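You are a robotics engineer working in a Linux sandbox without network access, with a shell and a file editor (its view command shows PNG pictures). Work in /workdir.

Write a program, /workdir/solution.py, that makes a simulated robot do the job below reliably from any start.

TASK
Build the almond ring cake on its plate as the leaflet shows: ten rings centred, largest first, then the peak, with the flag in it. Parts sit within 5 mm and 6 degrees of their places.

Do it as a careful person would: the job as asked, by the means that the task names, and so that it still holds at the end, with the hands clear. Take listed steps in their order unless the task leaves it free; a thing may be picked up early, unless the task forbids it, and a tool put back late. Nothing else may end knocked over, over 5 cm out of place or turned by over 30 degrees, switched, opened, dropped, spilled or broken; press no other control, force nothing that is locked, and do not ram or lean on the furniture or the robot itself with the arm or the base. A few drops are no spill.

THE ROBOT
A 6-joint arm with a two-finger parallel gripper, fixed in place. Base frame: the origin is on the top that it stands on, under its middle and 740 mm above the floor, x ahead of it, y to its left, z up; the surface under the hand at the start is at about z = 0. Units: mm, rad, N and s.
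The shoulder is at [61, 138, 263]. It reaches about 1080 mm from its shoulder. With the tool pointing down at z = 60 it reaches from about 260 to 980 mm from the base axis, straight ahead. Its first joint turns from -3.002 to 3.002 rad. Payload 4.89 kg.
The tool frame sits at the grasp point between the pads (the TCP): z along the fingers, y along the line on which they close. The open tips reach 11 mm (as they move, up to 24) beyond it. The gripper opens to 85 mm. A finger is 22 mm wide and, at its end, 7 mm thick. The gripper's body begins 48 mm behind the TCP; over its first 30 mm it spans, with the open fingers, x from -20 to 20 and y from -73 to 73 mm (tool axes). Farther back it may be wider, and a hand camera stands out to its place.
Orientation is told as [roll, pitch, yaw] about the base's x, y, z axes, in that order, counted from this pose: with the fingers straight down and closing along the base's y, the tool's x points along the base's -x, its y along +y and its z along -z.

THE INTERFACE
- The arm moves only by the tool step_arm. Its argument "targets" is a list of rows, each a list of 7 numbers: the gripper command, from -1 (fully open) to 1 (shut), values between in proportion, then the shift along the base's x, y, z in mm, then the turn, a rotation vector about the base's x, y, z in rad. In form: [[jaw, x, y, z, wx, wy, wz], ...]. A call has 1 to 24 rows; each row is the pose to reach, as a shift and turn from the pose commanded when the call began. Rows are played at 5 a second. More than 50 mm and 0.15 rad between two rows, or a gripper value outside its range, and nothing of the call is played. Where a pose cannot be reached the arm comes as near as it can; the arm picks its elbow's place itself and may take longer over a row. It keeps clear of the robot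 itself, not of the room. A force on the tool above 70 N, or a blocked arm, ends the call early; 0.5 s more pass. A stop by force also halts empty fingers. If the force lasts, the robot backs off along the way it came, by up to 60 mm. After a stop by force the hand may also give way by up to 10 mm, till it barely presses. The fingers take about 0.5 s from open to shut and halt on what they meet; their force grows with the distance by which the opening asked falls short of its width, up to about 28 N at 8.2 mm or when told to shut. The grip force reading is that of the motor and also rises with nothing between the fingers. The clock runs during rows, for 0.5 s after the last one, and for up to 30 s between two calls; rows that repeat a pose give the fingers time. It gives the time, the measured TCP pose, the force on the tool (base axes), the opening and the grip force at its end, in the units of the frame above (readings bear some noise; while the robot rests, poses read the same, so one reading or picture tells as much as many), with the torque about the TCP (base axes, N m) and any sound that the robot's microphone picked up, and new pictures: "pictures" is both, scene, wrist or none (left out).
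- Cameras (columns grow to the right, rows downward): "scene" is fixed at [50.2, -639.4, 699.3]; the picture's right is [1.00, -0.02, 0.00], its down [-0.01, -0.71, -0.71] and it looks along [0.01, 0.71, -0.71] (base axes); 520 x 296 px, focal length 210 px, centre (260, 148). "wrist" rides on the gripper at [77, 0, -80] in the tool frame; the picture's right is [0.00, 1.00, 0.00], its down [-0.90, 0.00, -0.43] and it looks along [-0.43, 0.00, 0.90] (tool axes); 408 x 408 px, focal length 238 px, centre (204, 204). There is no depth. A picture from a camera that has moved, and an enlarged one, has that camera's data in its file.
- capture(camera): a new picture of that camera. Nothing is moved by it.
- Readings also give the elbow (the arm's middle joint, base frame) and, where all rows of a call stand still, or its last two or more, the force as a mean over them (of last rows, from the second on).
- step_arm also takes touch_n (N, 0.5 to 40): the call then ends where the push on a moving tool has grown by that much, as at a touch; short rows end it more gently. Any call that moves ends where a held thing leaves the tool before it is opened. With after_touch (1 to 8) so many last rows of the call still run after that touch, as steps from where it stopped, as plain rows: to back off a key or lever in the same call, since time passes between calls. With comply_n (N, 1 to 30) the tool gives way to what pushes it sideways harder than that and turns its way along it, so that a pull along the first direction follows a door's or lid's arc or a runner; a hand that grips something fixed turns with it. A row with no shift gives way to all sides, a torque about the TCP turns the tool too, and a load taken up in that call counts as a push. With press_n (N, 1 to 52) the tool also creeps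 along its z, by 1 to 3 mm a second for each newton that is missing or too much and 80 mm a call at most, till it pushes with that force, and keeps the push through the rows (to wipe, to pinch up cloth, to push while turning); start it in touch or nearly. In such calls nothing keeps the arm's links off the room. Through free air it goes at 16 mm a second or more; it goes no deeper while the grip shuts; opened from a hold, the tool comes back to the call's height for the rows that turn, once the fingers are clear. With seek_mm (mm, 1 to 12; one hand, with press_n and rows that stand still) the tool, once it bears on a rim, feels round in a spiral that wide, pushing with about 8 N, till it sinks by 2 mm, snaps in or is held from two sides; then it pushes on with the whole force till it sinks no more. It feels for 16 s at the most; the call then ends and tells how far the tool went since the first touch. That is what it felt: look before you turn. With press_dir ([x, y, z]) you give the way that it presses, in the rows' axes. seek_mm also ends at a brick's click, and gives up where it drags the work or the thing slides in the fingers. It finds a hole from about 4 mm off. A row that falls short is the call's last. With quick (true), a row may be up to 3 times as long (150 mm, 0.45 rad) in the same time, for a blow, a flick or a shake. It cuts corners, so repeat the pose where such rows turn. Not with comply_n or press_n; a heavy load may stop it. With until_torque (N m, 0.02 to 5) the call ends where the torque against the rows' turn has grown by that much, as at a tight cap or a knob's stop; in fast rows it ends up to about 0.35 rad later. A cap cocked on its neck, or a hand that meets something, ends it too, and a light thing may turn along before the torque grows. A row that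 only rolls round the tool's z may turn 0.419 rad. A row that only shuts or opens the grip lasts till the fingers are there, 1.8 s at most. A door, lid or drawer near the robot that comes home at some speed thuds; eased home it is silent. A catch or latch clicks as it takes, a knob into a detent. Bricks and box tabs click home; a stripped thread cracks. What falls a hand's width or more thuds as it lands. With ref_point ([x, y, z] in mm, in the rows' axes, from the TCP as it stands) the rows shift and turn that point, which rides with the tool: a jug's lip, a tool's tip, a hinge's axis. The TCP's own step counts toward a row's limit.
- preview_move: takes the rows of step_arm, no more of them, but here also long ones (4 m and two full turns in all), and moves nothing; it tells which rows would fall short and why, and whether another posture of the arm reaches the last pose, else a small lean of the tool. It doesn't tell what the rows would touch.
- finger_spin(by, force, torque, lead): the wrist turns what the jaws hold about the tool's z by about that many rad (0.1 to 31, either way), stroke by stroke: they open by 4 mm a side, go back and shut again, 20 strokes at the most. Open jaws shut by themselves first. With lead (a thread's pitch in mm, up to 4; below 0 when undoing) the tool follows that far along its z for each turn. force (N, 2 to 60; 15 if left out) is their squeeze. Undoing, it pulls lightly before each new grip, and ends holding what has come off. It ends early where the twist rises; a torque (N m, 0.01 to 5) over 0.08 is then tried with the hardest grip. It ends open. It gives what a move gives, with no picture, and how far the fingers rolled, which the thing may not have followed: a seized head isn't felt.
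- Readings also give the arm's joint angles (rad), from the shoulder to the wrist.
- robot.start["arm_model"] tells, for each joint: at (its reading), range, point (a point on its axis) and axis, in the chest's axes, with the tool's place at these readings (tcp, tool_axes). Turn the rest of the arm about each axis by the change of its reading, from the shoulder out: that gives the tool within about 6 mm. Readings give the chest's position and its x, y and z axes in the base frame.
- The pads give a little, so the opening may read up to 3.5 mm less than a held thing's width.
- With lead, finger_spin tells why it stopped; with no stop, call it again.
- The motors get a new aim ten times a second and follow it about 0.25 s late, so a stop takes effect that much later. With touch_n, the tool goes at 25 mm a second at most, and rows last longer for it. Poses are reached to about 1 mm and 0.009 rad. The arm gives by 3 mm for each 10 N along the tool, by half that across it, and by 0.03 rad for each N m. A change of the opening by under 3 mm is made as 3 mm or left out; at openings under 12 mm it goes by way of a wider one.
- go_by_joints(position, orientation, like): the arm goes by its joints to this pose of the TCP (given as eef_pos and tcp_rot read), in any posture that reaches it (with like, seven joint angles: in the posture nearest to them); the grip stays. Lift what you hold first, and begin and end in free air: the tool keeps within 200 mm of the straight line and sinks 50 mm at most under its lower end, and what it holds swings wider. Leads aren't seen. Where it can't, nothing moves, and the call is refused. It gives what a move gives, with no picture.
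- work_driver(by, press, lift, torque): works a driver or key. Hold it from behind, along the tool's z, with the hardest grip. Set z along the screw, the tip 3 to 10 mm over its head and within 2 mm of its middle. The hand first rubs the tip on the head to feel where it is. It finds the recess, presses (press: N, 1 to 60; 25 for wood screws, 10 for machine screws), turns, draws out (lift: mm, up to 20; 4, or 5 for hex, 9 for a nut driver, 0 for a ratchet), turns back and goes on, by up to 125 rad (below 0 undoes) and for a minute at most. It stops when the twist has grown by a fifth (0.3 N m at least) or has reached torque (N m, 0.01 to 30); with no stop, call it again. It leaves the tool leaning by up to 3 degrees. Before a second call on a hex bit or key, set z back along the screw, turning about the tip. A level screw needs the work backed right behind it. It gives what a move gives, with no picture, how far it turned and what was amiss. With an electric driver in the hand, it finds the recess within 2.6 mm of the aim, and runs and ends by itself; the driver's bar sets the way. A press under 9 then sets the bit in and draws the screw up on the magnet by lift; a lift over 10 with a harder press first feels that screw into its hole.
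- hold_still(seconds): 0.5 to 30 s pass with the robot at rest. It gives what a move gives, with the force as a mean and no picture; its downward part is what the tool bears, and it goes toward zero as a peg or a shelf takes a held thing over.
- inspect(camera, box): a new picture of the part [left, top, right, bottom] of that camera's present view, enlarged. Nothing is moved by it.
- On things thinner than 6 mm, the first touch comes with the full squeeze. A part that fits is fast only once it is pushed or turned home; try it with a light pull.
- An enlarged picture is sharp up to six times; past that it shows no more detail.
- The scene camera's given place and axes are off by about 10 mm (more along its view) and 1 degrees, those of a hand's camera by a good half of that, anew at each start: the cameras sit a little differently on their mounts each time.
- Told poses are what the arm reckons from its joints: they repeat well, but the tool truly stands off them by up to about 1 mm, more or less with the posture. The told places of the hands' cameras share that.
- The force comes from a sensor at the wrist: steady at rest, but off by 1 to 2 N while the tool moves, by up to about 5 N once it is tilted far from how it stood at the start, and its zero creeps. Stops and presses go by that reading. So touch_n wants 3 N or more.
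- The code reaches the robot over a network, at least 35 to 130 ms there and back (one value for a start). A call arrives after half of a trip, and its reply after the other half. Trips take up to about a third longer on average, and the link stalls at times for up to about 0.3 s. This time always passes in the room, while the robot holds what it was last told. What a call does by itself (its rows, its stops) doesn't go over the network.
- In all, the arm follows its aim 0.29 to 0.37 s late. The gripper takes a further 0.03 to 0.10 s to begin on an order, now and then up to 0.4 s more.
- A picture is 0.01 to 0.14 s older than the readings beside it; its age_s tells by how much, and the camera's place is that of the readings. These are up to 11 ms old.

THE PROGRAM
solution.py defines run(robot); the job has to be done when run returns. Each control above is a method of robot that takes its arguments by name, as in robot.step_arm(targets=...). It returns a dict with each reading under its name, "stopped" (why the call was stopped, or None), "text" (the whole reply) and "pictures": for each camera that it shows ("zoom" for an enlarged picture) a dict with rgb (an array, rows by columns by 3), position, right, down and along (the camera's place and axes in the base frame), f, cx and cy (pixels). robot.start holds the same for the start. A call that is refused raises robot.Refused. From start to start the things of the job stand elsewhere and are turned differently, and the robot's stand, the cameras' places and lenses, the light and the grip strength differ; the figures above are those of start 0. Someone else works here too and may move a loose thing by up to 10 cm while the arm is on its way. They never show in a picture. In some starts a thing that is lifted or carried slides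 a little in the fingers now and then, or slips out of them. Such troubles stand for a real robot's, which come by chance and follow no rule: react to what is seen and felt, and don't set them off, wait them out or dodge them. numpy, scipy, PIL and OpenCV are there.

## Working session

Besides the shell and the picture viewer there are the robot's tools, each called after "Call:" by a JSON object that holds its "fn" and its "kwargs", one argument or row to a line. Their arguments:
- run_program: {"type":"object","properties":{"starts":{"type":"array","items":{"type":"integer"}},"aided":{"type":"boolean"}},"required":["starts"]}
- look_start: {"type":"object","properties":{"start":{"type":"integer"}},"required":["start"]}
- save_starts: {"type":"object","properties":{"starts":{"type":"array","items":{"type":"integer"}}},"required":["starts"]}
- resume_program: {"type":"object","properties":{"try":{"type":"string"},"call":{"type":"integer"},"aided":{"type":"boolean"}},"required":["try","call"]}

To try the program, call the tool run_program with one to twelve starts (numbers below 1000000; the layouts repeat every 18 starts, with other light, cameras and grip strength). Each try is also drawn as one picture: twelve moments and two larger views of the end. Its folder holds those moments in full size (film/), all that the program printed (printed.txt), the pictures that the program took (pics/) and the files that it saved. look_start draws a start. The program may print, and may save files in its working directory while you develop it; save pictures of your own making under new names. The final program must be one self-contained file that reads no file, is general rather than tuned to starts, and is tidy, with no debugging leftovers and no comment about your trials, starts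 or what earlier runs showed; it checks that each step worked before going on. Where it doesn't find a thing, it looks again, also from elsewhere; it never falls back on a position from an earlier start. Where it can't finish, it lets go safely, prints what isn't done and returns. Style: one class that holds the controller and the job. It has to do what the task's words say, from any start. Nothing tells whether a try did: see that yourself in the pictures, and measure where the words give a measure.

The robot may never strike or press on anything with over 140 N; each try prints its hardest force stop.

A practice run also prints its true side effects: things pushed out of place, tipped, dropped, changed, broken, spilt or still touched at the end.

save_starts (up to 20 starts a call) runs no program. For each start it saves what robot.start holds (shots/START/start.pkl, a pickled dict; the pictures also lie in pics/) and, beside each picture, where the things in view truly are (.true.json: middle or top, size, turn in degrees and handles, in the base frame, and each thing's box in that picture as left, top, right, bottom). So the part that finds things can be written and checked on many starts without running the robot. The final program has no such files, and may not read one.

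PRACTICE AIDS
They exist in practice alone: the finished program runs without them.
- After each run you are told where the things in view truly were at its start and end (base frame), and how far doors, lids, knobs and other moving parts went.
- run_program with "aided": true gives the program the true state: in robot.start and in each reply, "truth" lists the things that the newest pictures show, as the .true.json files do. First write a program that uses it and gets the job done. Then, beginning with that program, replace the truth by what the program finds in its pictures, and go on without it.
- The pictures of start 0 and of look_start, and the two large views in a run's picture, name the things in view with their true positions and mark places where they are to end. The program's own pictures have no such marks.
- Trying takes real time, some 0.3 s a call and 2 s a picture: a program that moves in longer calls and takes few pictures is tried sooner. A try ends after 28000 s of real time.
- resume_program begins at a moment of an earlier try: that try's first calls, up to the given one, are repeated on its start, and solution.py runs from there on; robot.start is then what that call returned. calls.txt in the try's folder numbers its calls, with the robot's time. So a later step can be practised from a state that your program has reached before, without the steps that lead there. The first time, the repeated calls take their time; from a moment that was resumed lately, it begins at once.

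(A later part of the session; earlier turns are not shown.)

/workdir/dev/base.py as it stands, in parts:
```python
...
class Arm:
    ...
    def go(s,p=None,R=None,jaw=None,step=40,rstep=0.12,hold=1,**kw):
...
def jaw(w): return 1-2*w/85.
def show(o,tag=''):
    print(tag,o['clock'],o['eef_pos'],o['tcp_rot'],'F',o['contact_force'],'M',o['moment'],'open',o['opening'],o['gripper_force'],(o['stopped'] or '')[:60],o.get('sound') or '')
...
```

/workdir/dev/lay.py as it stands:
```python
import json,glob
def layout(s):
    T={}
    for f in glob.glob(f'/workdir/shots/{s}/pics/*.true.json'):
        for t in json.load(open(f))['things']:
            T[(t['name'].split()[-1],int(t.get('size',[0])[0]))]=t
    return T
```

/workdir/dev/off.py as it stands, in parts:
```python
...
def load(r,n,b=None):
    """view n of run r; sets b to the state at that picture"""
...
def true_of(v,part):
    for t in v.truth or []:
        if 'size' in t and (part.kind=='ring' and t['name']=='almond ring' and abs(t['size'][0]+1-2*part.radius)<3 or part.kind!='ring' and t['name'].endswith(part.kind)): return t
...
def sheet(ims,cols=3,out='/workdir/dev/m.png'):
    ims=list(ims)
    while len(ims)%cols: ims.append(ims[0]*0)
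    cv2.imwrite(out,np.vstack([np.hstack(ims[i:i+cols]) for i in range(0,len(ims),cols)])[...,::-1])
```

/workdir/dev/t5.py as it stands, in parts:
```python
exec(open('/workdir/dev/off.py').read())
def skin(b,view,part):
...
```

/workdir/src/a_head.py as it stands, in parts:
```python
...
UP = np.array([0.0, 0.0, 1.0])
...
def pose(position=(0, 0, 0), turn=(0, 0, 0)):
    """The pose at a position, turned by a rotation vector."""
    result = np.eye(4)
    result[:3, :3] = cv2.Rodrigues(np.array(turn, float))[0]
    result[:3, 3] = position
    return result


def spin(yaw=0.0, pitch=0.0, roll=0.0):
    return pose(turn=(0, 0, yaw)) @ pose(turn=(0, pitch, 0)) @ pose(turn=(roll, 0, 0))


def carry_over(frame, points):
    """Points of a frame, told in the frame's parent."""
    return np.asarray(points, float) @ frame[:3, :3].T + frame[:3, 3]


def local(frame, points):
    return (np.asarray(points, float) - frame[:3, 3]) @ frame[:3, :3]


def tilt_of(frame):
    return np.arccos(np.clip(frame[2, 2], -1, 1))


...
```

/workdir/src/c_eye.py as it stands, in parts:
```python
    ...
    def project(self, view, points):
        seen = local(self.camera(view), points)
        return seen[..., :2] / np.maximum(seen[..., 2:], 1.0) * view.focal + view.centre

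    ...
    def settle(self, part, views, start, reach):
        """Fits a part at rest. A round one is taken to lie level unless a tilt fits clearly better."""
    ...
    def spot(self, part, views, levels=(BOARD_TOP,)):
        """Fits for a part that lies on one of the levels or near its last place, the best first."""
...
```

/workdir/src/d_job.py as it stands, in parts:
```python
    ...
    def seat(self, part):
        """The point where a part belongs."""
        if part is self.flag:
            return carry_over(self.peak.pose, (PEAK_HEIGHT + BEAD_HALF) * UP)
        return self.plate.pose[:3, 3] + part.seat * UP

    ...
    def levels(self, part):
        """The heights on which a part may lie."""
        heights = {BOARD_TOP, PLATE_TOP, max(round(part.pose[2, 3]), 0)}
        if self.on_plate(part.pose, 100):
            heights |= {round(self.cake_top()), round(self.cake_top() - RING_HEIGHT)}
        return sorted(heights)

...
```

```bash
cd /workdir; grep -n "flag\|LOST\|SLID\|Trying\|watchdog\|set_down" runs/023_start13/printed.txt | cut -c1-200 | head -60; grep "hover" runs/023_start*/printed.txt | awk '{print $5,$6}' | tr '\n' ';'
```

```text
15:[183s p31 c91]   hold SLID [1.4 0.  1.2] 1deg n1 share 0.92/85 [695.7  96.1  44.8] t1.0 err[-0.3  0.1 -0.2] T2 | was 0.3 err[-0.   1.6  1.2] T2 F 5.8
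81:[576s p109 c312] look flag n1 share 1.00/244 [918.5 314.9   6. ] t98.5 err[-0.5 -0.1 -0. ] T98 seat-off 
82:[576s p109 c312]   grip flag cost 0.6 angles [   8.9   -9.7    6.2 -147.7] room 24
85:[592s p111 c320]   hold SLID [ 1.2 -0.1 -0.5] 2deg n1 share 1.00/105 [674.3 103.2  38.6] t97.1 err[0.3 0.2 0.6] T98 | was 98.7 err[-0.  -0.2 -0.3] T98 F 20.6
87:[623s p115 c332] look flag n8 share 0.27/255 [531.9  16.3 241.8] t99.0 err[-1.1 11.3 13.8] T7 seat-off [0. 0. 6.]
88:[623s p115 c332]   close look FAILED flag
89:[642s p120 c342] look flag n8 share 0.60/176 [527.6   6.5 235. ] t4.7 err[-5.4  1.5  7. ] T7 seat-off [0. 0. 6.]
90:[642s p120 c342]   close look FAILED flag
91:[682s p130 c363] look flag n8 share 0.61/49 [529.7   4.3 234.2] t3.4 err[-3.3 -0.7  6.2] T7 seat-off [-5.8 -0.4  6. ]
92:[682s p130 c363]   grip flag cost 0.0 angles [-14.7   0.   -0.   44.2] room 19
97:[702s p133 c373]   set_down calls 1 stopped in row 7: the force on the tool changed by as much as was asked; the commanded pose now lies on the row's line, as far along as the tool got
98:Trying again: the flag met something above its place.
101:[711s p135 c379]   set_down calls 1 stopped in row 6: the force on the tool changed by as much as was asked; the commanded pose now lies on the row's line, as far along as the tool got
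102:Trying again: the flag met something above its place.
105:[720s p137 c385]   set_down calls 1 stopped in row 7: the force on the tool changed by as much as was asked; the commanded pose now lies on the row's line, as far along as the tool got
106:Trying again: the flag met something above its place.
109:[729s p139 c391]   set_down calls 1 stopped in row 7: the force on the tool changed by as much as was asked; the commanded pose now lies on the row's line, as far along as the tool got
110:Trying again: the flag met something above its place.
112:Trying again: the flag cannot be set down as it is held.
115:[740s p142 c399]   set_down calls 1 stopped in row 7: the force on the tool changed by as much as was asked; the commanded pose now lies on the row's line, as far along as the tool got
116:Trying again: the flag met something above its place.
119:[750s p144 c405]   set_down calls 1 stopped in row 8: the force on the tool changed by as much as was asked; the commanded pose now lies on the row's line, as far along as the tool got
120:Trying again: the flag met something above its place.
123:[759s p146 c411]   set_down calls 1 stopped in row 8: the force on the tool changed by as much as was asked; the commanded pose now lies on the row's line, as far along as the tool got
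124:Trying again: the flag met something above its place.
127:[783s p151 c424] look flag n8 share 0.55/179 [532.3  10.9 235.1] t3.6 err[-1.7 -5.1  7.1] T6 seat-off [ 0. -0.  6.]
128:[783s p151 c424]   close look FAILED flag
129:[801s p156 c434] look flag n2 share 0.69/51 [530.9  14.3 234.8] t0.8 err[-3.1 -1.7  6.8] T6 seat-off [-3.  -0.2  6. ]
130:[801s p156 c434]   grip flag cost 0.0 angles [-14.6   0.   -0.    4.8] room 19
133:[816s p157 c440]   LOST flag [693.7, -27.3, 278.7] stopped in row 8: the held thing left the tool; the commanded pose is now the measured one None 6.1
134:Trying again: the flag slipped out of the fingers.
135:[824s p159 c445] look flag n2 share 0.00/129 [707.9 -27.2  14.8] t0.0 seat-off 
136:[824s p159 c445]   close look FAILED flag
137:[839s p163 c453] look flag n1 share 0.99/252 [ 550.8 -206.2   12.2] t90.0 err[-0.2 -0.2  0.2] T90 seat-off 
140:[867s p169 c466] look flag n1 share 1.00/254 [ 550.7 -206.2   11.8] t89.3 err[-0.3 -0.2 -0.2] T90 seat-off 
141:Trying again: there is no room to grip the flag.
142:[876s p171 c471] look flag n1 share 0.99/254 [ 550.7 -206.1   12.4] t88.7 err[-0.3 -0.1  0.4] T90 seat-off 
143:Trying again: there is no room to grip the flag.
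144:[884s p173 c476] look flag n1 share 0.99/254 [ 550.6 -206.2   12.1] t89.1 err[-0.4 -0.2  0.1] T90 seat-off 
145:Trying again: there is no room to grip the flag.
146:[892s p175 c481] look flag n1 share 0.98/254 [ 550.6 -206.2   11.9] t89.0 err[-0.4 -0.2 -0.1] T90 seat-off 
147:Trying again: there is no room to grip the flag.
148:[900s p177 c486] look flag n1 share 0.98/254 [ 550.8 -206.1   12.1] t88.9 err[-0.2 -0.1  0.1] T90 seat-off 
149:Trying again: there is no room to grip the flag.
150:[908s p179 c491] look flag n1 share 0.99/254 [ 550.7 -206.2   11.9] t88.9 err[-0.3 -0.2 -0.1] T90 seat-off 
151:Trying again: there is no room to grip the flag.
152:[916s p181 c496] look flag n1 share 0.99/254 [ 550.6 -206.3   12.7] t89.1 err[-0.4 -0.3  0.7] T90 seat-off 
153:Trying again: there is no room to grip the flag.
154:[925s p183 c501] look flag n1 share 1.00/254 [ 550.7 -206.3   12.9] t88.9 err[-0.3 -0.3  0.9] T90 seat-off 
155:Trying again: there is no room to grip the flag.
156:[933s p185 c506] look flag n1 share 0.99/254 [ 550.7 -206.2   12.3] t89.2 err[-0.3 -0.2  0.3] T90 seat-off 
157:Trying again: there is no room to grip the flag.
161:Not done: flag.
same 0.70/850;same 0.83/498;same 0.80/720;same 0.93/470;same 0.97/546;same 0.86/500;same 0.79/529;same 0.93/533;same 0.85/302;same 0.85/445;same 0.90/391;same 0.96/792;same 0.76/788;same 0.85/797;same 0.79/776;same 0.85/857;same 0.96/563;same 0.91/607;same 0.87/693;same 0.90/605;same 0.90/587;same 0.90/447;same 0.88/384;same 0.94/539;same 0.63/91;same 0.99/48;same 0.93/50;same 0.96/32;same 0.89/24;same 0.93/17;same 0.86/27;same 0.97/39;
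```

View /workdir/runs/023_start0/film.png

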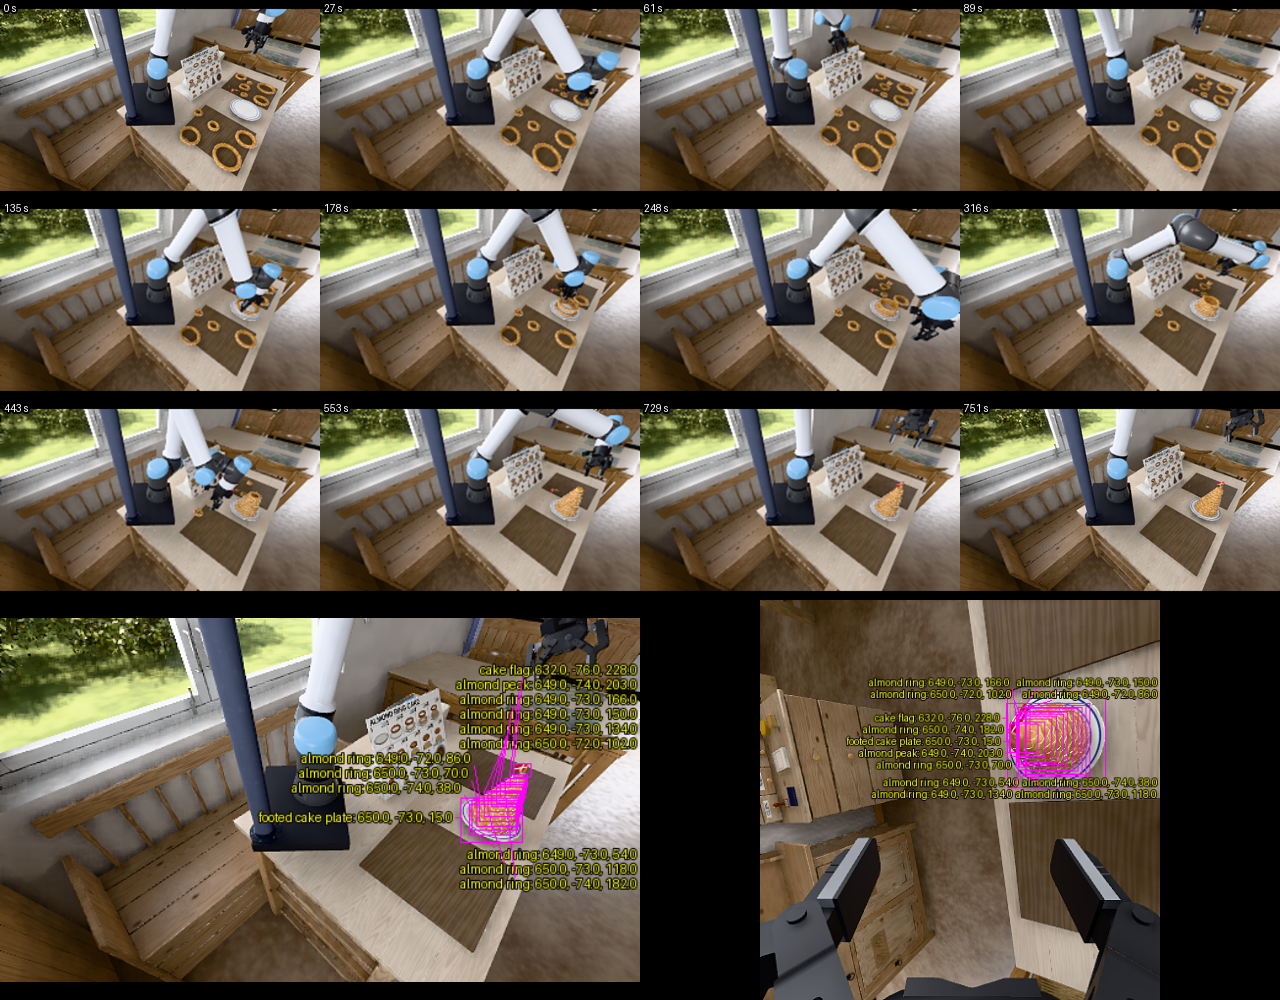

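```bash
cd /workdir; cat > dev/t4.py <<'E'
exec(open('/workdir/dev/off.py').read())
ims=[]
for r,ns in (('023_start0',(111,112,113,114,115,118,119,120)),('023_start13',(112,113,114,115))):
  for n in ns:
    b,v=load(r,n)
    c=b.project(v,b.seat(b.flag)+5*UP) if b.held is None else np.array([204,250])
    c=np.clip(c.astype(int),100,308)
    ims.append(cv2.resize(v.rgb[c[1]-100:c[1]+100,c[0]-100:c[0]+100],None,fx=2,fy=2,interpolation=cv2.INTER_CUBIC))
    cv2.putText(ims[-1],str(n),(3,14),0,0.5,(255,0,0),2)
    print(n,true_of(v,b.flag),true_of(v,b.peak))
sheet(ims,4)
E
python dev/t4.py | cut -c1-420
```

```text
111 {'name': 'cake flag', 'centre': [675.0, 66.0, 44.0], 'size': [42.0, 13.0, 66.0], 'yaw': -127.0, 'tilt': 91, 'foot_top_z': [34.0, 54.0]} {'name': 'almond peak', 'centre': [650.0, -74.0, 203.0], 'size': [38.0, 38.0, 25.0], 'yaw': -172.0, 'tilt': 0, 'foot_top_z': [190.0, 215.0]}
112 {'name': 'cake flag', 'centre': [635.0, -78.0, 257.0], 'size': [42.0, 13.0, 66.0], 'yaw': -160.0, 'tilt': 1, 'foot_top_z': [224.0, 290.0]} {'name': 'almond peak', 'centre': [650.0, -74.0, 203.0], 'size': [38.0, 38.0, 25.0], 'yaw': -172.0, 'tilt': 0, 'foot_top_z': [190.0, 215.0]}
113 {'name': 'cake flag', 'centre': [632.0, -76.0, 228.0], 'size': [42.0, 13.0, 66.0], 'yaw': -175.0, 'tilt': 7, 'foot_top_z': [193.0, 263.0]} {'name': 'almond peak', 'centre': [649.0, -74.0, 203.0], 'size': [38.0, 38.0, 25.0], 'yaw': -172.0, 'tilt': 0, 'foot_top_z': [190.0, 215.0]}
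114 {'name': 'cake flag', 'centre': [632.0, -76.0, 228.0], 'size': [42.0, 13.0, 66.0], 'yaw': -175.0, 'tilt': 7, 'foot_top_z': [193.0, 263.0]} {'name': 'almond peak', 'centre': [649.0, -74.0, 203.0], 'size': [38.0, 38.0, 25.0], 'yaw': -172.0, 'tilt': 0, 'foot_top_z': [190.0, 215.0]}
115 {'name': 'cake flag', 'centre': [632.0, -76.0, 228.0], 'size': [42.0, 13.0, 66.0], 'yaw': -175.0, 'tilt': 7, 'foot_top_z': [193.0, 263.0]} {'name': 'almond peak', 'centre': [649.0, -74.0, 203.0], 'size': [38.0, 38.0, 25.0], 'yaw': -172.0, 'tilt': 0, 'foot_top_z': [190.0, 215.0]}
118 {'name': 'cake flag', 'centre': [632.0, -76.0, 228.0], 'size': [42.0, 13.0, 66.0], 'yaw': -175.0, 'tilt': 7, 'foot_top_z': [193.0, 263.0]} {'name': 'almond peak', 'centre': [649.0, -74.0, 203.0], 'size': [38.0, 38.0, 25.0], 'yaw': -172.0, 'tilt': 0, 'foot_top_z': [190.0, 215.0]}
119 {'name': 'cake flag', 'centre': [632.0, -76.0, 228.0], 'size': [42.0, 13.0, 66.0], 'yaw': -175.0, 'tilt': 7, 'foot_top_z': [193.0, 263.0]} {'name': 'almond peak', 'centre': [649.0, -74.0, 203.0], 'size': [38.0, 38.0, 25.0], 'yaw': -172.0, 'tilt': 0, 'foot_top_z': [190.0, 215.0]}
120 {'name': 'cake flag', 'centre': [632.0, -76.0, 228.0], 'size': [42.0, 13.0, 66.0], 'yaw': -175.0, 'tilt': 7, 'foot_top_z': [193.0, 263.0]} {'name': 'almond peak', 'centre': [649.0, -74.0, 203.0], 'size': [38.0, 38.0, 25.0], 'yaw': -172.0, 'tilt': 0, 'foot_top_z': [190.0, 215.0]}
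112 {'name': 'cake flag', 'centre': [535.0, 6.0, 258.0], 'size': [42.0, 13.0, 66.0], 'yaw': -150.0, 'tilt': 1, 'foot_top_z': [224.0, 291.0]} {'name': 'almond peak', 'centre': [549.0, 12.0, 203.0], 'size': [38.0, 38.0, 25.0], 'yaw': 24.0, 'tilt': 0, 'foot_top_z': [190.0, 215.0]}
113 {'name': 'cake flag', 'centre': [533.0, 5.0, 228.0], 'size': [42.0, 13.0, 66.0], 'yaw': -154.0, 'tilt': 7, 'foot_top_z': [193.0, 263.0]} {'name': 'almond peak', 'centre': [549.0, 12.0, 203.0], 'size': [38.0, 38.0, 25.0], 'yaw': 24.0, 'tilt': 0, 'foot_top_z': [190.0, 215.0]}
114 {'name': 'cake flag', 'centre': [533.0, 5.0, 228.0], 'size': [42.0, 13.0, 66.0], 'yaw': -154.0, 'tilt': 7, 'foot_top_z': [193.0, 263.0]} {'name': 'almond peak', 'centre': [549.0, 12.0, 203.0], 'size': [38.0, 38.0, 25.0], 'yaw': 24.0, 'tilt': 0, 'foot_top_z': [190.0, 215.0]}
115 {'name': 'cake flag', 'centre': [533.0, 5.0, 228.0], 'size': [42.0, 13.0, 66.0], 'yaw': -154.0, 'tilt': 7, 'foot_top_z': [193.0, 263.0]} {'name': 'almond peak', 'centre': [549.0, 12.0, 203.0], 'size': [38.0, 38.0, 25.0], 'yaw': 24.0, 'tilt': 0, 'foot_top_z': [190.0, 215.0]}
```

View /workdir/dev/m.png

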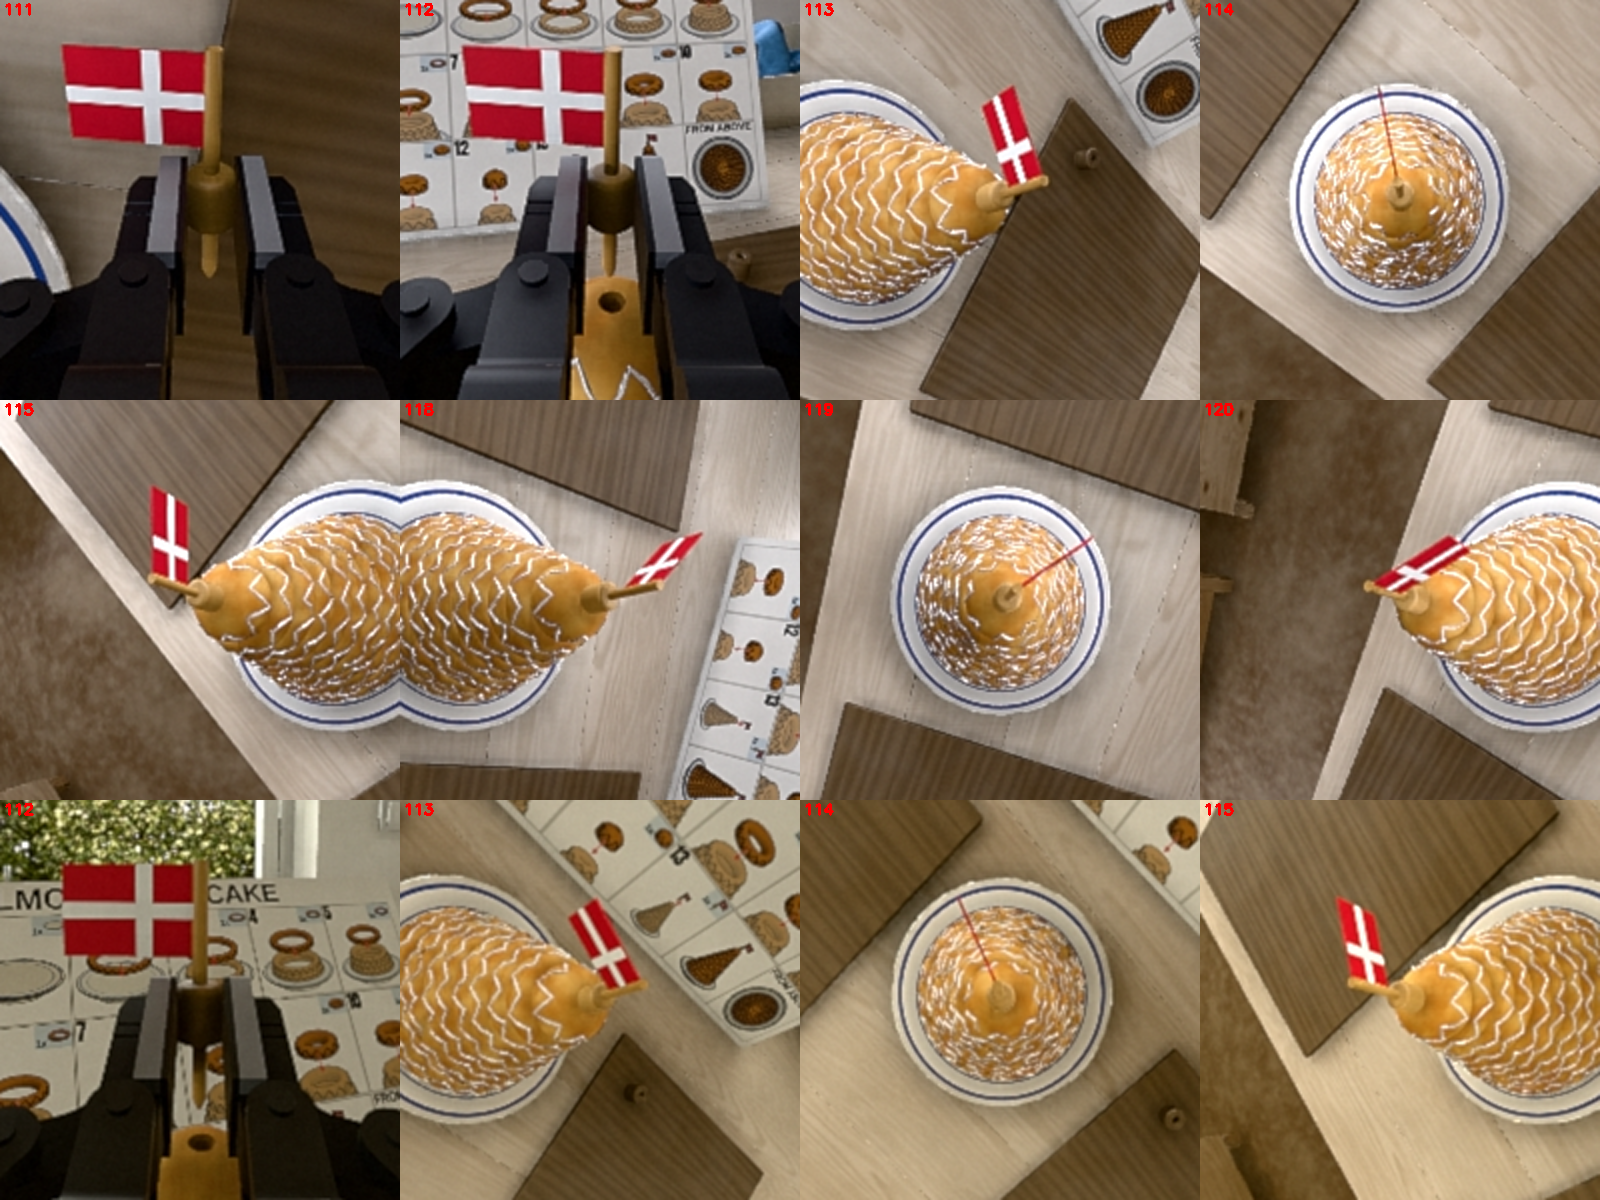

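```bash
cd /workdir; python - <<'E'
exec(open('/workdir/dev/off.py').read()); exec(open('/workdir/dev/lay.py').read())
for s in range(18):
    T=layout(s)
    print(s,[ (v['centre'],v['yaw'],v['tilt'],v['foot_top_z']) for k,v in T.items() if k[0]=='flag'])
for n in (131,132,146,147,149,150,151):
    b,v=load('023_start13',n); print(n,true_of(v,b.flag),true_of(v,b.peak)['centre'],true_of(v,b.peak)['yaw'])
E
sed -n 92,130p runs/023_start13/printed.txt | cut -c1-190; sed -n 305,318p runs/023_start0/calls.txt | cut -c1-160; ls runs/023_start0 | grep ^s0 | tail -4
```

```text
0 [([677.0, 128.0, 12.0], -127.0, 90, [2.0, 22.0])]
1 [([667.0, 145.0, 12.0], 116.0, 90, [2.0, 22.0])]
2 [([1002.0, 302.0, 7.0], 107.0, 99, [-6.0, 19.0])]
3 [([699.0, 121.0, 22.0], -14.0, 92, [4.0, 39.0])]
4 [([693.0, 140.0, 12.0], 127.0, 90, [2.0, 22.0])]
5 [([690.0, 117.0, 12.0], -69.0, 90, [2.0, 22.0])]
6 [([631.0, 114.0, 12.0], -91.0, 90, [2.0, 22.0])]
7 [([682.0, 154.0, 12.0], -43.0, 90, [2.0, 22.0])]
8 [([888.0, 275.0, 12.0], -138.0, 90, [2.0, 22.0])]
9 [([648.0, 168.0, 12.0], -68.0, 90, [2.0, 22.0])]
10 [([661.0, 187.0, 42.0], 45.0, 0, [9.0, 75.0])]
11 [([639.0, 227.0, 12.0], 155.0, 94, [-1.0, 24.0])]
12 [([655.0, 125.0, 11.0], -169.0, 97, [-3.0, 26.0])]
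13 [([919.0, 315.0, 6.0], 132.0, 98, [-6.0, 18.0])]
14 [([661.0, 187.0, 42.0], 45.0, 0, [9.0, 75.0])]
15 [([911.0, 48.0, 12.0], 123.0, 90, [2.0, 22.0])]
16 [([706.0, 118.0, 12.0], 136.0, 90, [2.0, 22.0])]
17 [([667.0, 124.0, 12.0], -156.0, 94, [0.0, 24.0])]
131 {'name': 'cake flag', 'centre': [533.0, 5.0, 228.0], 'size': [42.0, 13.0, 66.0], 'yaw': -154.0, 'tilt': 7, 'foot_top_z': [193.0, 263.0]} [549.0, 12.0, 203.0] 24.0
[682s p130 c363]   grip flag cost 0.0 angles [-14.7   0.   -0.   44.2] room 19
[692s p131 c366]   lower left -0.2 F [-0.3, 0.2, 0.8] 
[693s p131 c367]   squeeze w13.0 asked 7.0 12.9 23.2 calls 1
[697s p132 c370]   hold same n19 share 0.25/29 [670.8  83.2 266.1] t3.6 err[ 1.8 -0.8  6.1] T6 | was 3.4 err[-2.4 -3.4  6.1] T6 F 23.7
[700s p133 c372]   hover same 0.63/91 [533.7  14.1 258.2] t0.2 err[-3.3 -0.9  6.2] T7
[702s p133 c373]   set_down calls 1 stopped in row 7: the force on the tool changed by as much as was asked; the commanded pose now lies on the row's line, as far along as the tool got
Trying again: the flag met something above its place.
[706s p134 c376]   hold same n19 share 0.40/34 [687.2 -25.8 279.8] t8.9 err[ 3.2 -1.8  2.8] T6 | was 0.2 err[-3.7 -0.6  5.3] T6 F 23.9
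[709s p135 c378]   hover same 0.99/48 [533.5  15.  258.9] t0.2 err[-3.5 -1.   4.9] T6
[711s p135 c379]   set_down calls 1 stopped in row 6: the force on the tool changed by as much as was asked; the commanded pose now lies on the row's line, as far along as the tool got
Trying again: the flag met something above its place.
[715s p136 c382]   hold same n19 share 0.38/31 [684.4 -25.5 278.3] t4.0 err[ 1.4 -2.5  0.3] T5 | was 0.3 err[-3.2 -1.6  5.2] T5 F 23.6
[718s p137 c384]   hover same 0.93/50 [534.   14.7 258.7] t0.2 err[-4.  -1.3  4.7] T6
[720s p137 c385]   set_down calls 1 stopped in row 7: the force on the tool changed by as much as was asked; the commanded pose now lies on the row's line, as far along as the tool got
Trying again: the flag met something above its place.
[724s p138 c388]   hold same n19 share 0.45/31 [684.6 -25.8 278.6] t4.1 err[ 0.6 -1.8 -0.4] T5 | was 0.2 err[-3.7 -1.   4.8] T5 F 22.7
[727s p139 c390]   hover same 0.96/32 [534.1  14.8 258.1] t0.2 err[-3.9 -1.2  4.1] T5
[729s p139 c391]   set_down calls 1 stopped in row 7: the force on the tool changed by as much as was asked; the commanded pose now lies on the row's line, as far along as the tool got
Trying again: the flag met something above its place.
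[731s p140 c393]   hold same n19 share 0.50/31 [538.4  13.3 277.5] t3.4 err[ 0.4 -2.7 -1.5] T5 | was 0.3 err[-4.3 -1.7  3.6] T5 F 23.1
Trying again: the flag cannot be set down as it is held.
[735s p141 c396]   hold same n19 share 0.45/31 [684.2 -25.8 309.4] t2.9 err[ 0.2 -1.8 -1.6] T5 | was 0.3 err[-4.  -0.9  3.7] T5 F 23.8
[738s p142 c398]   hover same 0.89/24 [533.6  15.  258.3] t0.1 err[-4.4 -1.   3.3] T5
[740s p142 c399]   set_down calls 1 stopped in row 7: the force on the tool changed by as much as was asked; the commanded pose now lies on the row's line, as far along as the tool got
Trying again: the flag met something above its place.
[744s p143 c402]   hold same n19 share 0.45/30 [684.9 -25.4 276.9] t3.0 err[ 0.9 -2.4 -2.1] T5 | was 0.1 err[-3.4 -1.   3. ] T5 F 23.1
[747s p144 c404]   hover same 0.93/17 [533.9  14.1 258.9] t0.1 err[-4.1 -0.9  2.9] T5
[750s p144 c405]   set_down calls 1 stopped in row 8: the force on the tool changed by as much as was asked; the commanded pose now lies on the row's line, as far along as the tool got
Trying again: the flag met something above its place.
[754s p145 c408]   hold same n19 share 0.53/29 [684.  -25.5 276.3] t3.0 err[ 0.  -2.5 -2.7] T5 | was 0.1 err[-4.2 -1.4  2.5] T5 F 23.0
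[756s p146 c410]   hover same 0.86/27 [534.5  14.4 258.9] t0.1 err[-3.5 -1.6  1.9] T5
[759s p146 c411]   set_down calls 1 stopped in row 8: the force on the tool changed by as much as was asked; the commanded pose now lies on the row's line, as far along as the tool got
Trying again: the flag met something above its place.
[763s p147 c414]   hold same n19 share 0.55/29 [684.1 -26.3 275.8] t3.4 err[ 0.1 -2.3 -4.2] T6 | was 0.3 err[-3.8 -1.5  1.1] T6 F 23.4
[766s p148 c416]   hover same 0.97/39 [533.7  15.1 258.5] t0.3 err[-4.3 -1.9  1.5] T6
[783s p151 c424] look flag n8 share 0.55/179 [532.3  10.9 235.1] t3.6 err[-1.7 -5.1  7.1] T6 seat-off [ 0. -0.  6.]
[783s p151 c424]   close look FAILED flag
[801s p156 c434] look flag n2 share 0.69/51 [530.9  14.3 234.8] t0.8 err[-3.1 -1.7  6.8] T6 seat-off [-3.  -0.2  6. ]
[801s p156 c434]   grip flag cost 0.0 angles [-14.6   0.   -0.    4.8] room 19
305 560.1 s capture
306 563.2 s step_arm
307 563.3 s capture
308 566.2 s step_arm
309 567.5 s step_arm
310 569.2 s step_arm
311 570.9 s step_arm
312 571.0 s capture
313 576.8 s step_arm
314 580.1 s step_arm
315 580.2 s capture
316 584.1 s step_arm
317 586.1 s step_arm
318 590.0 s step_arm
s0280.pkl
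s0295.pkl
s0301.pkl
s0317.pklTraceback (most recent call last):
  File "<stdin>", line 6, in <module>
TypeError: 'NoneType' object is not subscriptable
```

```bash
cd /workdir; cat dev/base.py > solution.py; cat >> solution.py <<'E'

def T(robot,tag):
    o=robot.capture(camera='wrist')
    t=[t for t in o['truth'] if t['name'] in('cake flag','almond peak')]
    print('   ',tag,[(x['centre'],x['yaw'],x['tilt'],x['foot_top_z']) for x in t])
def Z(a,name):
    o=a.r.inspect(camera='wrist',box=[144,200,264,320]); cv2.imwrite(name+'.png',o['pictures']['zoom']['rgb'][:,:,::-1])
def run(robot):
    a=Arm(robot); a.jaw=jaw(7.0); p0=a.p.copy(); show(a.last); T(robot,'hover')
    for d in (12,20,24,26,27,28,29,30,31,32):
        o=a.go(p0-(0,0,d),step=3,hold=3); show(o,d)
        if d in (24,29): T(robot,d); Z(a,f'z{d}')
        if o['contact_force'][2]>3.5: break
    T(robot,'home'); Z(a,'zhome')
    for w in (12,15,18,24):
        o=a.go(jaw=jaw(w),hold=3); show(o,f'open{w}'); T(robot,w)
    Z(a,'zopen')
    robot.hold_still(seconds=5); T(robot,'later')
    pz=a.p.copy()
    for up in (1,2,3):
        a.go(pz,jaw=jaw(7),hold=4); T(robot,'closed')
        a.go(pz+(0,0,up),hold=2); T(robot,f'up{up}')
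        a.go(jaw=jaw(24),hold=6); T(robot,'opened')
E
```

```text
(no output)
```

Call:
{"fn": "resume_program", "kwargs": {
  "try": "023_start0",
  "call": 315,
  "aided": true
}}

```text
start 0: the program ran to its end; ended at 622 s after 40 calls; force stops 0; side effects: none; picture: runs/024_start0/film.png
truly, at the start (base frame, mm): footed cake plate middle [650.0, -73.0, 15.0], turned 145.0 degrees; almond ring middle [408.0, -377.0, 16.0], turned -41.0 degrees; almond ring middle [942.0, 152.0, 16.0], turned 44.0 degrees; almond ring middle [240.0, -252.0, 16.0], turned 47.0 degrees; almond ring middle [555.0, -284.0, 16.0], turned -117.0 degrees; almond ring middle [822.0, 17.0, 16.0], turned 44.0 degrees; almond ring middle [811.0, 315.0, 16.0], turned 44.0 degrees; almond ring middle [774.0, 172.0, 16.0], turned 44.0 degrees; almond ring middle [398.0, -192.0, 16.0], turned -77.0 degrees; almond ring middle [329.0, -86.0, 16.0], turned -51.0 degrees; almond ring middle [725.0, 81.0, 16.0], turned 44.0 degrees; almond peak middle [841.0, 221.0, 21.0], turned -151.0 degrees; cake flag middle [677.0, 128.0, 12.0], turned -127.0 degrees; ring cake leaflet middle [414.0, 235.0, 133.0], turned 37.0 degrees; right cooling board middle [816.0, 164.0, 14.0], turned 44.0 degrees
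truly, at the end (base frame, mm): footed cake plate middle [650.0, -73.0, 15.0], turned 145.0 degrees; almond ring middle [650.0, -74.0, 38.0], turned -22.0 degrees; almond ring middle [649.0, -73.0, 54.0], turned -27.0 degrees; almond ring middle [650.0, -73.0, 70.0], turned 108.0 degrees; almond ring middle [648.0, -72.0, 86.0], turned -89.0 degrees; almond ring middle [650.0, -72.0, 102.0], turned 33.0 degrees; almond ring middle [649.0, -72.0, 118.0], turned 13.0 degrees; almond ring middle [648.0, -72.0, 134.0], turned 26.0 degrees; almond ring middle [649.0, -73.0, 150.0], turned -55.0 degrees; almond ring middle [648.0, -72.0, 166.0], turned -30.0 degrees; almond ring middle [651.0, -71.0, 182.0], turned 33.0 degrees; almond peak middle [644.0, -65.0, 203.0], turned -172.0 degrees; cake flag middle [628.0, -59.0, 228.0], turned 159.0 degrees; left cooling board middle [414.0, -237.0, 4.0], turned 45.0 degrees; right cooling board middle [816.0, 164.0, 14.0], turned 44.0 degrees; ring cake leaflet middle [430.0, 246.0, 133.0], turned 37.0 degrees
26 587.8 [658.3, -91.3, 225.7] [0.331, 1.569, -0.74] F [-2.8, 1.9, 1.6] M [0.32, 0.18, -0.28] open 12.8 16.2  
27 589.3 [658.3, -91.6, 225.4] [0.782, 1.571, -0.288] F [-3.5, 2.5, 2.5] M [0.27, 0.18, -0.28] open 12.8 15.8  
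28 590.8 [658.1, -91.6, 225.0] [2.651, 1.571, 1.58] F [-2.9, 2.4, 5.5] M [0.32, 0.18, -0.31] open 12.8 15.9  
    home [([648.0, -73.0, 202.0], -172.0, 0, [189.0, 214.0]), ([635.0, -79.0, 231.0], -160.0, 0, [198.0, 264.0])]
open12 593.4 [658.4, -91.6, 225.7] [2.965, 1.569, 1.895] F [-2.8, 2.5, 0.0] M [0.22, 0.11, -0.26] open 12.8 1.9  
    12 [([648.0, -73.0, 202.0], -172.0, 0, [190.0, 215.0]), ([635.0, -78.0, 229.0], -160.0, 0, [196.0, 262.0])]
open15 595.0 [658.4, -91.7, 225.9] [3.046, 1.567, 1.976] F [-3.4, 2.7, -0.4] M [0.27, 0.16, -0.28] open 15.7 0.0  
    15 [([648.0, -73.0, 202.0], -172.0, 0, [190.0, 215.0]), ([633.0, -78.0, 229.0], -160.0, 0, [196.0, 262.0])]
open18 596.6 [658.4, -91.7, 225.8] [3.142, 1.568, 2.07] F [-3.3, 2.1, -0.1] M [0.28, 0.17, -0.3] open 18.7 0.4  
    18 [([647.0, -73.0, 202.0], -172.0, 0, [190.0, 215.0]), ([632.0, -79.0, 229.0], -160.0, 0, [196.0, 262.0])]
open24 598.5 [658.4, -91.7, 225.8] [-3.129, 1.567, 2.082] F [-3.0, 2.8, -1.3] M [0.18, 0.09, -0.22] open 23.6 0.0  
    24 [([646.0, -74.0, 203.0], -172.0, 0, [190.0, 215.0]), ([631.0, -80.0, 229.0], -161.0, 4, [195.0, 263.0])]
    later [([646.0, -74.0, 203.0], -172.0, 0, [190.0, 215.0]), ([631.0, -80.0, 229.0], -161.0, 4, [195.0, 263.0])]
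    closed [([648.0, -72.0, 202.0], -173.0, 0, [190.0, 215.0]), ([634.0, -77.0, 229.0], -161.0, 0, [196.0, 262.0])]
    up1 [([647.0, -72.0, 202.0], -173.0, 0, [190.0, 215.0]), ([634.0, -76.0, 228.0], -161.0, 0, [195.0, 262.0])]
    opened [([643.0, -74.0, 202.0], -173.0, 0, [190.0, 215.0]), ([629.0, -79.0, 229.0], -161.0, 0, [196.0, 262.0])]
    closed [([647.0, -71.0, 202.0], -173.0, 0, [189.0, 214.0]), ([634.0, -77.0, 228.0], -159.0, 0, [195.0, 261.0])]
    up2 [([647.0, -71.0, 202.0], -173.0, 0, [190.0, 215.0]), ([634.0, -77.0, 229.0], -159.0, 0, [195.0, 262.0])]
    opened [([646.0, -71.0, 203.0], -173.0, 0, [190.0, 215.0]), ([630.0, -77.0, 228.0], -159.0, 7, [192.0, 263.0])]
    closed [([644.0, -65.0, 202.0], -172.0, 0, [189.0, 214.0]), ([628.0, -59.0, 227.0], 159.0, 7, [192.0, 262.0])]
    up3 [([644.0, -65.0, 203.0], -172.0, 0, [190.0, 215.0]), ([628.0, -59.0, 228.0], 159.0, 7, [192.0, 263.0])]
    opened [([644.0, -65.0, 203.0], -172.0, 0, [190.0, 215.0]), ([628.0, -59.0, 228.0], 159.0, 7, [192.0, 263.0])]
```

```bash
cd /workdir; head -12 runs/024_start0/printed.txt | cut -c1-170; python - <<'E'
import cv2,numpy as np
ims=[cv2.imread(f'/workdir/runs/024_start0/{n}.png') for n in ('z24','zhome','zopen')]
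print(ims[0].shape)
cv2.imwrite('/workdir/dev/m.png',np.hstack(ims))
E
```

```text
 580.2 [658.2, -90.8, 251.4] [0.304, 1.567, -0.768] F [-3.7, 2.9, -2.1] M [0.27, 0.13, -0.3] open 12.8 16.0  
    hover [([650.0, -74.0, 203.0], -172.0, 0, [190.0, 215.0]), ([635.0, -78.0, 257.0], -160.0, 1, [224.0, 290.0])]
12 582.5 [658.2, -91.0, 239.4] [0.321, 1.567, -0.751] F [-3.2, 2.7, -1.0] M [0.13, 0.06, -0.24] open 12.8 16.6  
20 584.4 [658.3, -91.0, 231.3] [0.317, 1.567, -0.754] F [-3.2, 2.6, -1.5] M [0.2, 0.09, -0.25] open 12.8 16.0  
24 586.1 [658.3, -90.8, 227.2] [0.318, 1.568, -0.752] F [-3.2, 2.9, -1.5] M [0.19, 0.09, -0.22] open 12.8 16.4  
    24 [([649.0, -74.0, 203.0], -172.0, 0, [190.0, 215.0]), ([635.0, -78.0, 233.0], -160.0, 1, [200.0, 266.0])]
26 587.8 [658.3, -91.3, 225.7] [0.331, 1.569, -0.74] F [-2.8, 1.9, 1.6] M [0.32, 0.18, -0.28] open 12.8 16.2  
27 589.3 [658.3, -91.6, 225.4] [0.782, 1.571, -0.288] F [-3.5, 2.5, 2.5] M [0.27, 0.18, -0.28] open 12.8 15.8  
28 590.8 [658.1, -91.6, 225.0] [2.651, 1.571, 1.58] F [-2.9, 2.4, 5.5] M [0.32, 0.18, -0.31] open 12.8 15.9  
    home [([648.0, -73.0, 202.0], -172.0, 0, [189.0, 214.0]), ([635.0, -79.0, 231.0], -160.0, 0, [198.0, 264.0])]
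open12 593.4 [658.4, -91.6, 225.7] [2.965, 1.569, 1.895] F [-2.8, 2.5, 0.0] M [0.22, 0.11, -0.26] open 12.8 1.9  
    12 [([648.0, -73.0, 202.0], -172.0, 0, [190.0, 215.0]), ([635.0, -78.0, 229.0], -160.0, 0, [196.0, 262.0])]
(408, 408, 3)
```

View /workdir/dev/m.png

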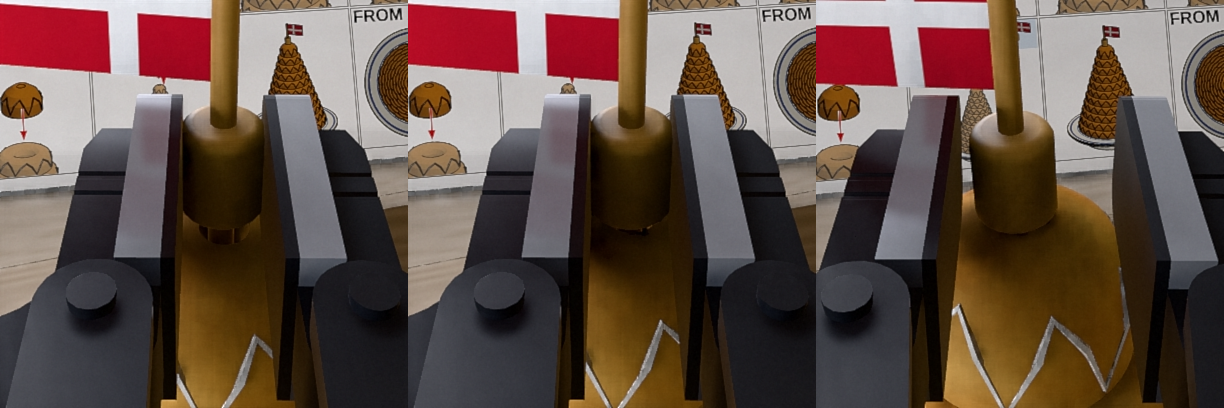

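```bash
cd /workdir; cat > dev/t4.py <<'E'
exec(open('/workdir/dev/off.py').read())
ims=[]
for r,ns in (('023_start0',(113,114,115)),('023_start0',(118,119,120)),('023_start0',(128,129,130)),('023_start13',(113,114,115)),('023_start13',(118,119,120)),('023_start13',(149,150,151))):
    b=None; V=[]
    for n in ns: b,v=load(r,n,b); V.append(v)
    p=b.flag; p.pose[2,3]=b.seat(p)[2]
    t=time.time()
    for f in [b.settle(p,V,p.pose,5.0)]+[b.settle(p,V,p.pose@spin(y,0.1),5.0) for y in (-.3,0,.3)]+b.spot(p,V,b.levels(p))[:1]:
        print(ns,f'{f.share:.2f}/{f.seen}',carry_over(f.pose,(14.35,0,6.75)),f'{np.degrees(tilt_of(f.pose)):.1f}',np.degrees(np.arctan2(f.pose[1,0],f.pose[0,0])).round(),f.pose[:3,3]-b.seat(p),local(f.pose,f.pose[:3,3]+UP*57.3)[:2],true_of(v,p)['centre'],true_of(v,p)['yaw'],f'{time.time()-t:.1f}s')
E
python dev/t4.py
```

```text
(113, 114, 115) 0.27/176 [631.6 -77.9 229.7] 12.8 -160.0 [-5.8  0.2 -2.1] [12.7  0.3] [632.0, -76.0, 228.0] -175.0 0.7s
(113, 114, 115) 0.98/166 [631.2 -75.6 227.6] 6.8 -174.0 [-3.  -0.3  0.5] [-6.7 -1. ] [632.0, -76.0, 228.0] -175.0 0.7s
(113, 114, 115) 0.45/166 [632.8 -79.3 228. ] 6.2 -151.0 [-3.2  1.6  0.7] [-6.   1.8] [632.0, -76.0, 228.0] -175.0 0.7s
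(113, 114, 115) 0.30/171 [634.2 -83.6 230.7] 7.0 -140.0 [-3.1 -0.9  2.9] [-3.9  5.8] [632.0, -76.0, 228.0] -175.0 0.7s
(113, 114, 115) 0.13/298 [627.2 -77.8 235.8] 81.9 108.0 [-11.1 -15.6  13.9] [ -4.1 -56.6] [632.0, -76.0, 228.0] -175.0 0.7s
(118, 119, 120) 0.57/177 [633.2 -78.9 233.6] 0.9 -175.0 [-1.6 -3.8  5. ] [-0.8 -0.1] [632.0, -76.0, 228.0] -175.0 0.7s
(118, 119, 120) 0.89/164 [631.1 -75.9 227.1] 6.2 -175.0 [-3.2 -0.7 -0.1] [-6.  -1.3] [632.0, -76.0, 228.0] -175.0 0.7s
(118, 119, 120) 0.39/160 [634.5 -80.  226.3] 2.3 -169.0 [-0.4 -3.4 -2.2] [-1.4 -1.8] [632.0, -76.0, 228.0] -175.0 0.7s
(118, 119, 120) 0.38/160 [634.5 -79.8 226.8] 3.6 -170.0 [-0.5 -3.1 -1.7] [-1.1 -3.4] [632.0, -76.0, 228.0] -175.0 0.7s
(118, 119, 120) 0.16/263 [641.3 -86.4 245.4] 93.7 -135.0 [ 5.5 -8.8 15.7] [32.2 47.2] [632.0, -76.0, 228.0] -175.0 0.7s
(128, 129, 130) 0.60/40 [637.9 -79.4 228.8] 3.8 -160.0 [ 2.4 -1.3  0. ] [0.1 3.8] [632.0, -76.0, 228.0] -175.0 0.5s
(128, 129, 130) 0.55/39 [637.4 -75.1 227.3] 6.4 -178.0 [ 3.2 -1.1  0. ] [-5.9  2.5] [632.0, -76.0, 228.0] -175.0 0.5s
(128, 129, 130) 0.55/44 [640.2 -78.3 227.3] 6.8 -161.0 [ 5.3 -0.1  0.1] [-5.9  3.4] [632.0, -76.0, 228.0] -175.0 0.5s
(128, 129, 130) 0.28/106 [631.1 -83.8 227.2] 6.4 -144.0 [-5.9 -1.5 -0.1] [-5.9  2.4] [632.0, -76.0, 228.0] -175.0 0.5s
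(128, 129, 130) 0.36/44 [617.6 -78.4 228.9] 2.5 -176.0 [-17.4  -3.5   0. ] [ 0.6 -2.4] [632.0, -76.0, 228.0] -175.0 0.5s
(113, 114, 115) 0.92/161 [532.4   4.9 227.5] 6.8 -154.0 [-2.1 -0.7  0.5] [-6.7  0.6] [533.0, 5.0, 228.0] -154.0 0.5s
(113, 114, 115) 0.35/165 [531.2   7.7 227.5] 6.4 -174.0 [-2.  -2.7  0.4] [-6. -2.] [533.0, 5.0, 228.0] -154.0 0.5s
(113, 114, 115) 0.92/161 [532.5   4.9 227.5] 7.0 -154.0 [-2.  -0.6  0.6] [-7.   0.6] [533.0, 5.0, 228.0] -154.0 0.5s
(113, 114, 115) 0.37/164 [535.1   3.4 227.3] 5.9 -129.0 [-3.4  2.8  0.1] [-5.9  0.7] [533.0, 5.0, 228.0] -154.0 0.5s
(118, 119, 120) 0.88/162 [532.2   4.7 227.6] 5.9 -154.0 [-2.4 -0.8  0.4] [-5.9  0. ] [533.0, 5.0, 228.0] -154.0 0.5s
(118, 119, 120) 0.35/159 [533.9   7.8 227.5] 7.0 -170.0 [ 0.6 -1.6  0.5] [-6.7 -2. ] [533.0, 5.0, 228.0] -154.0 0.5s
(118, 119, 120) 0.87/163 [532.4   4.8 227.7] 6.3 -154.0 [-2.3 -0.7  0.6] [-6.3  0. ] [533.0, 5.0, 228.0] -154.0 0.5s
(118, 119, 120) 0.33/171 [536.6   3.8 226.3] 12.2 -134.0 [-0.7  2.7  0.7] [-12.    1.4] [533.0, 5.0, 228.0] -154.0 0.5s
(118, 119, 120) 0.14/260 [527.5   0.2 234.6] 90.1 -108.0 [-9.8 -0.4 12.1] [ 2.3 57.3] [533.0, 5.0, 228.0] -154.0 0.5s
(149, 150, 151) 0.92/165 [533.4  15.7 227.9] 6.0 161.0 [-0.5 -1.2  0.7] [-6.  -0.6] [534.0, 16.0, 228.0] 162.0 0.5s
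(149, 150, 151) 0.93/165 [533.5  15.7 227.9] 6.3 161.0 [-0.4 -1.3  0.8] [-6.2 -0.6] [534.0, 16.0, 228.0] 162.0 0.5s
(149, 150, 151) 0.92/165 [533.5  15.7 227.9] 6.1 161.0 [-0.4 -1.2  0.7] [-6.1 -0.6] [534.0, 16.0, 228.0] 162.0 0.5s
(149, 150, 151) 0.38/167 [532.8  12.3 227.6] 5.6 -172.0 [-0.5  2.1  0.3] [-5.5  1.1] [534.0, 16.0, 228.0] 162.0 0.5s
(149, 150, 151) 0.22/241 [531.5  11.4 214.8] 96.3 176.0 [-3.3  4.9 -0.6] [-23.3 -52. ] [534.0, 16.0, 228.0] 162.0 0.5s
```

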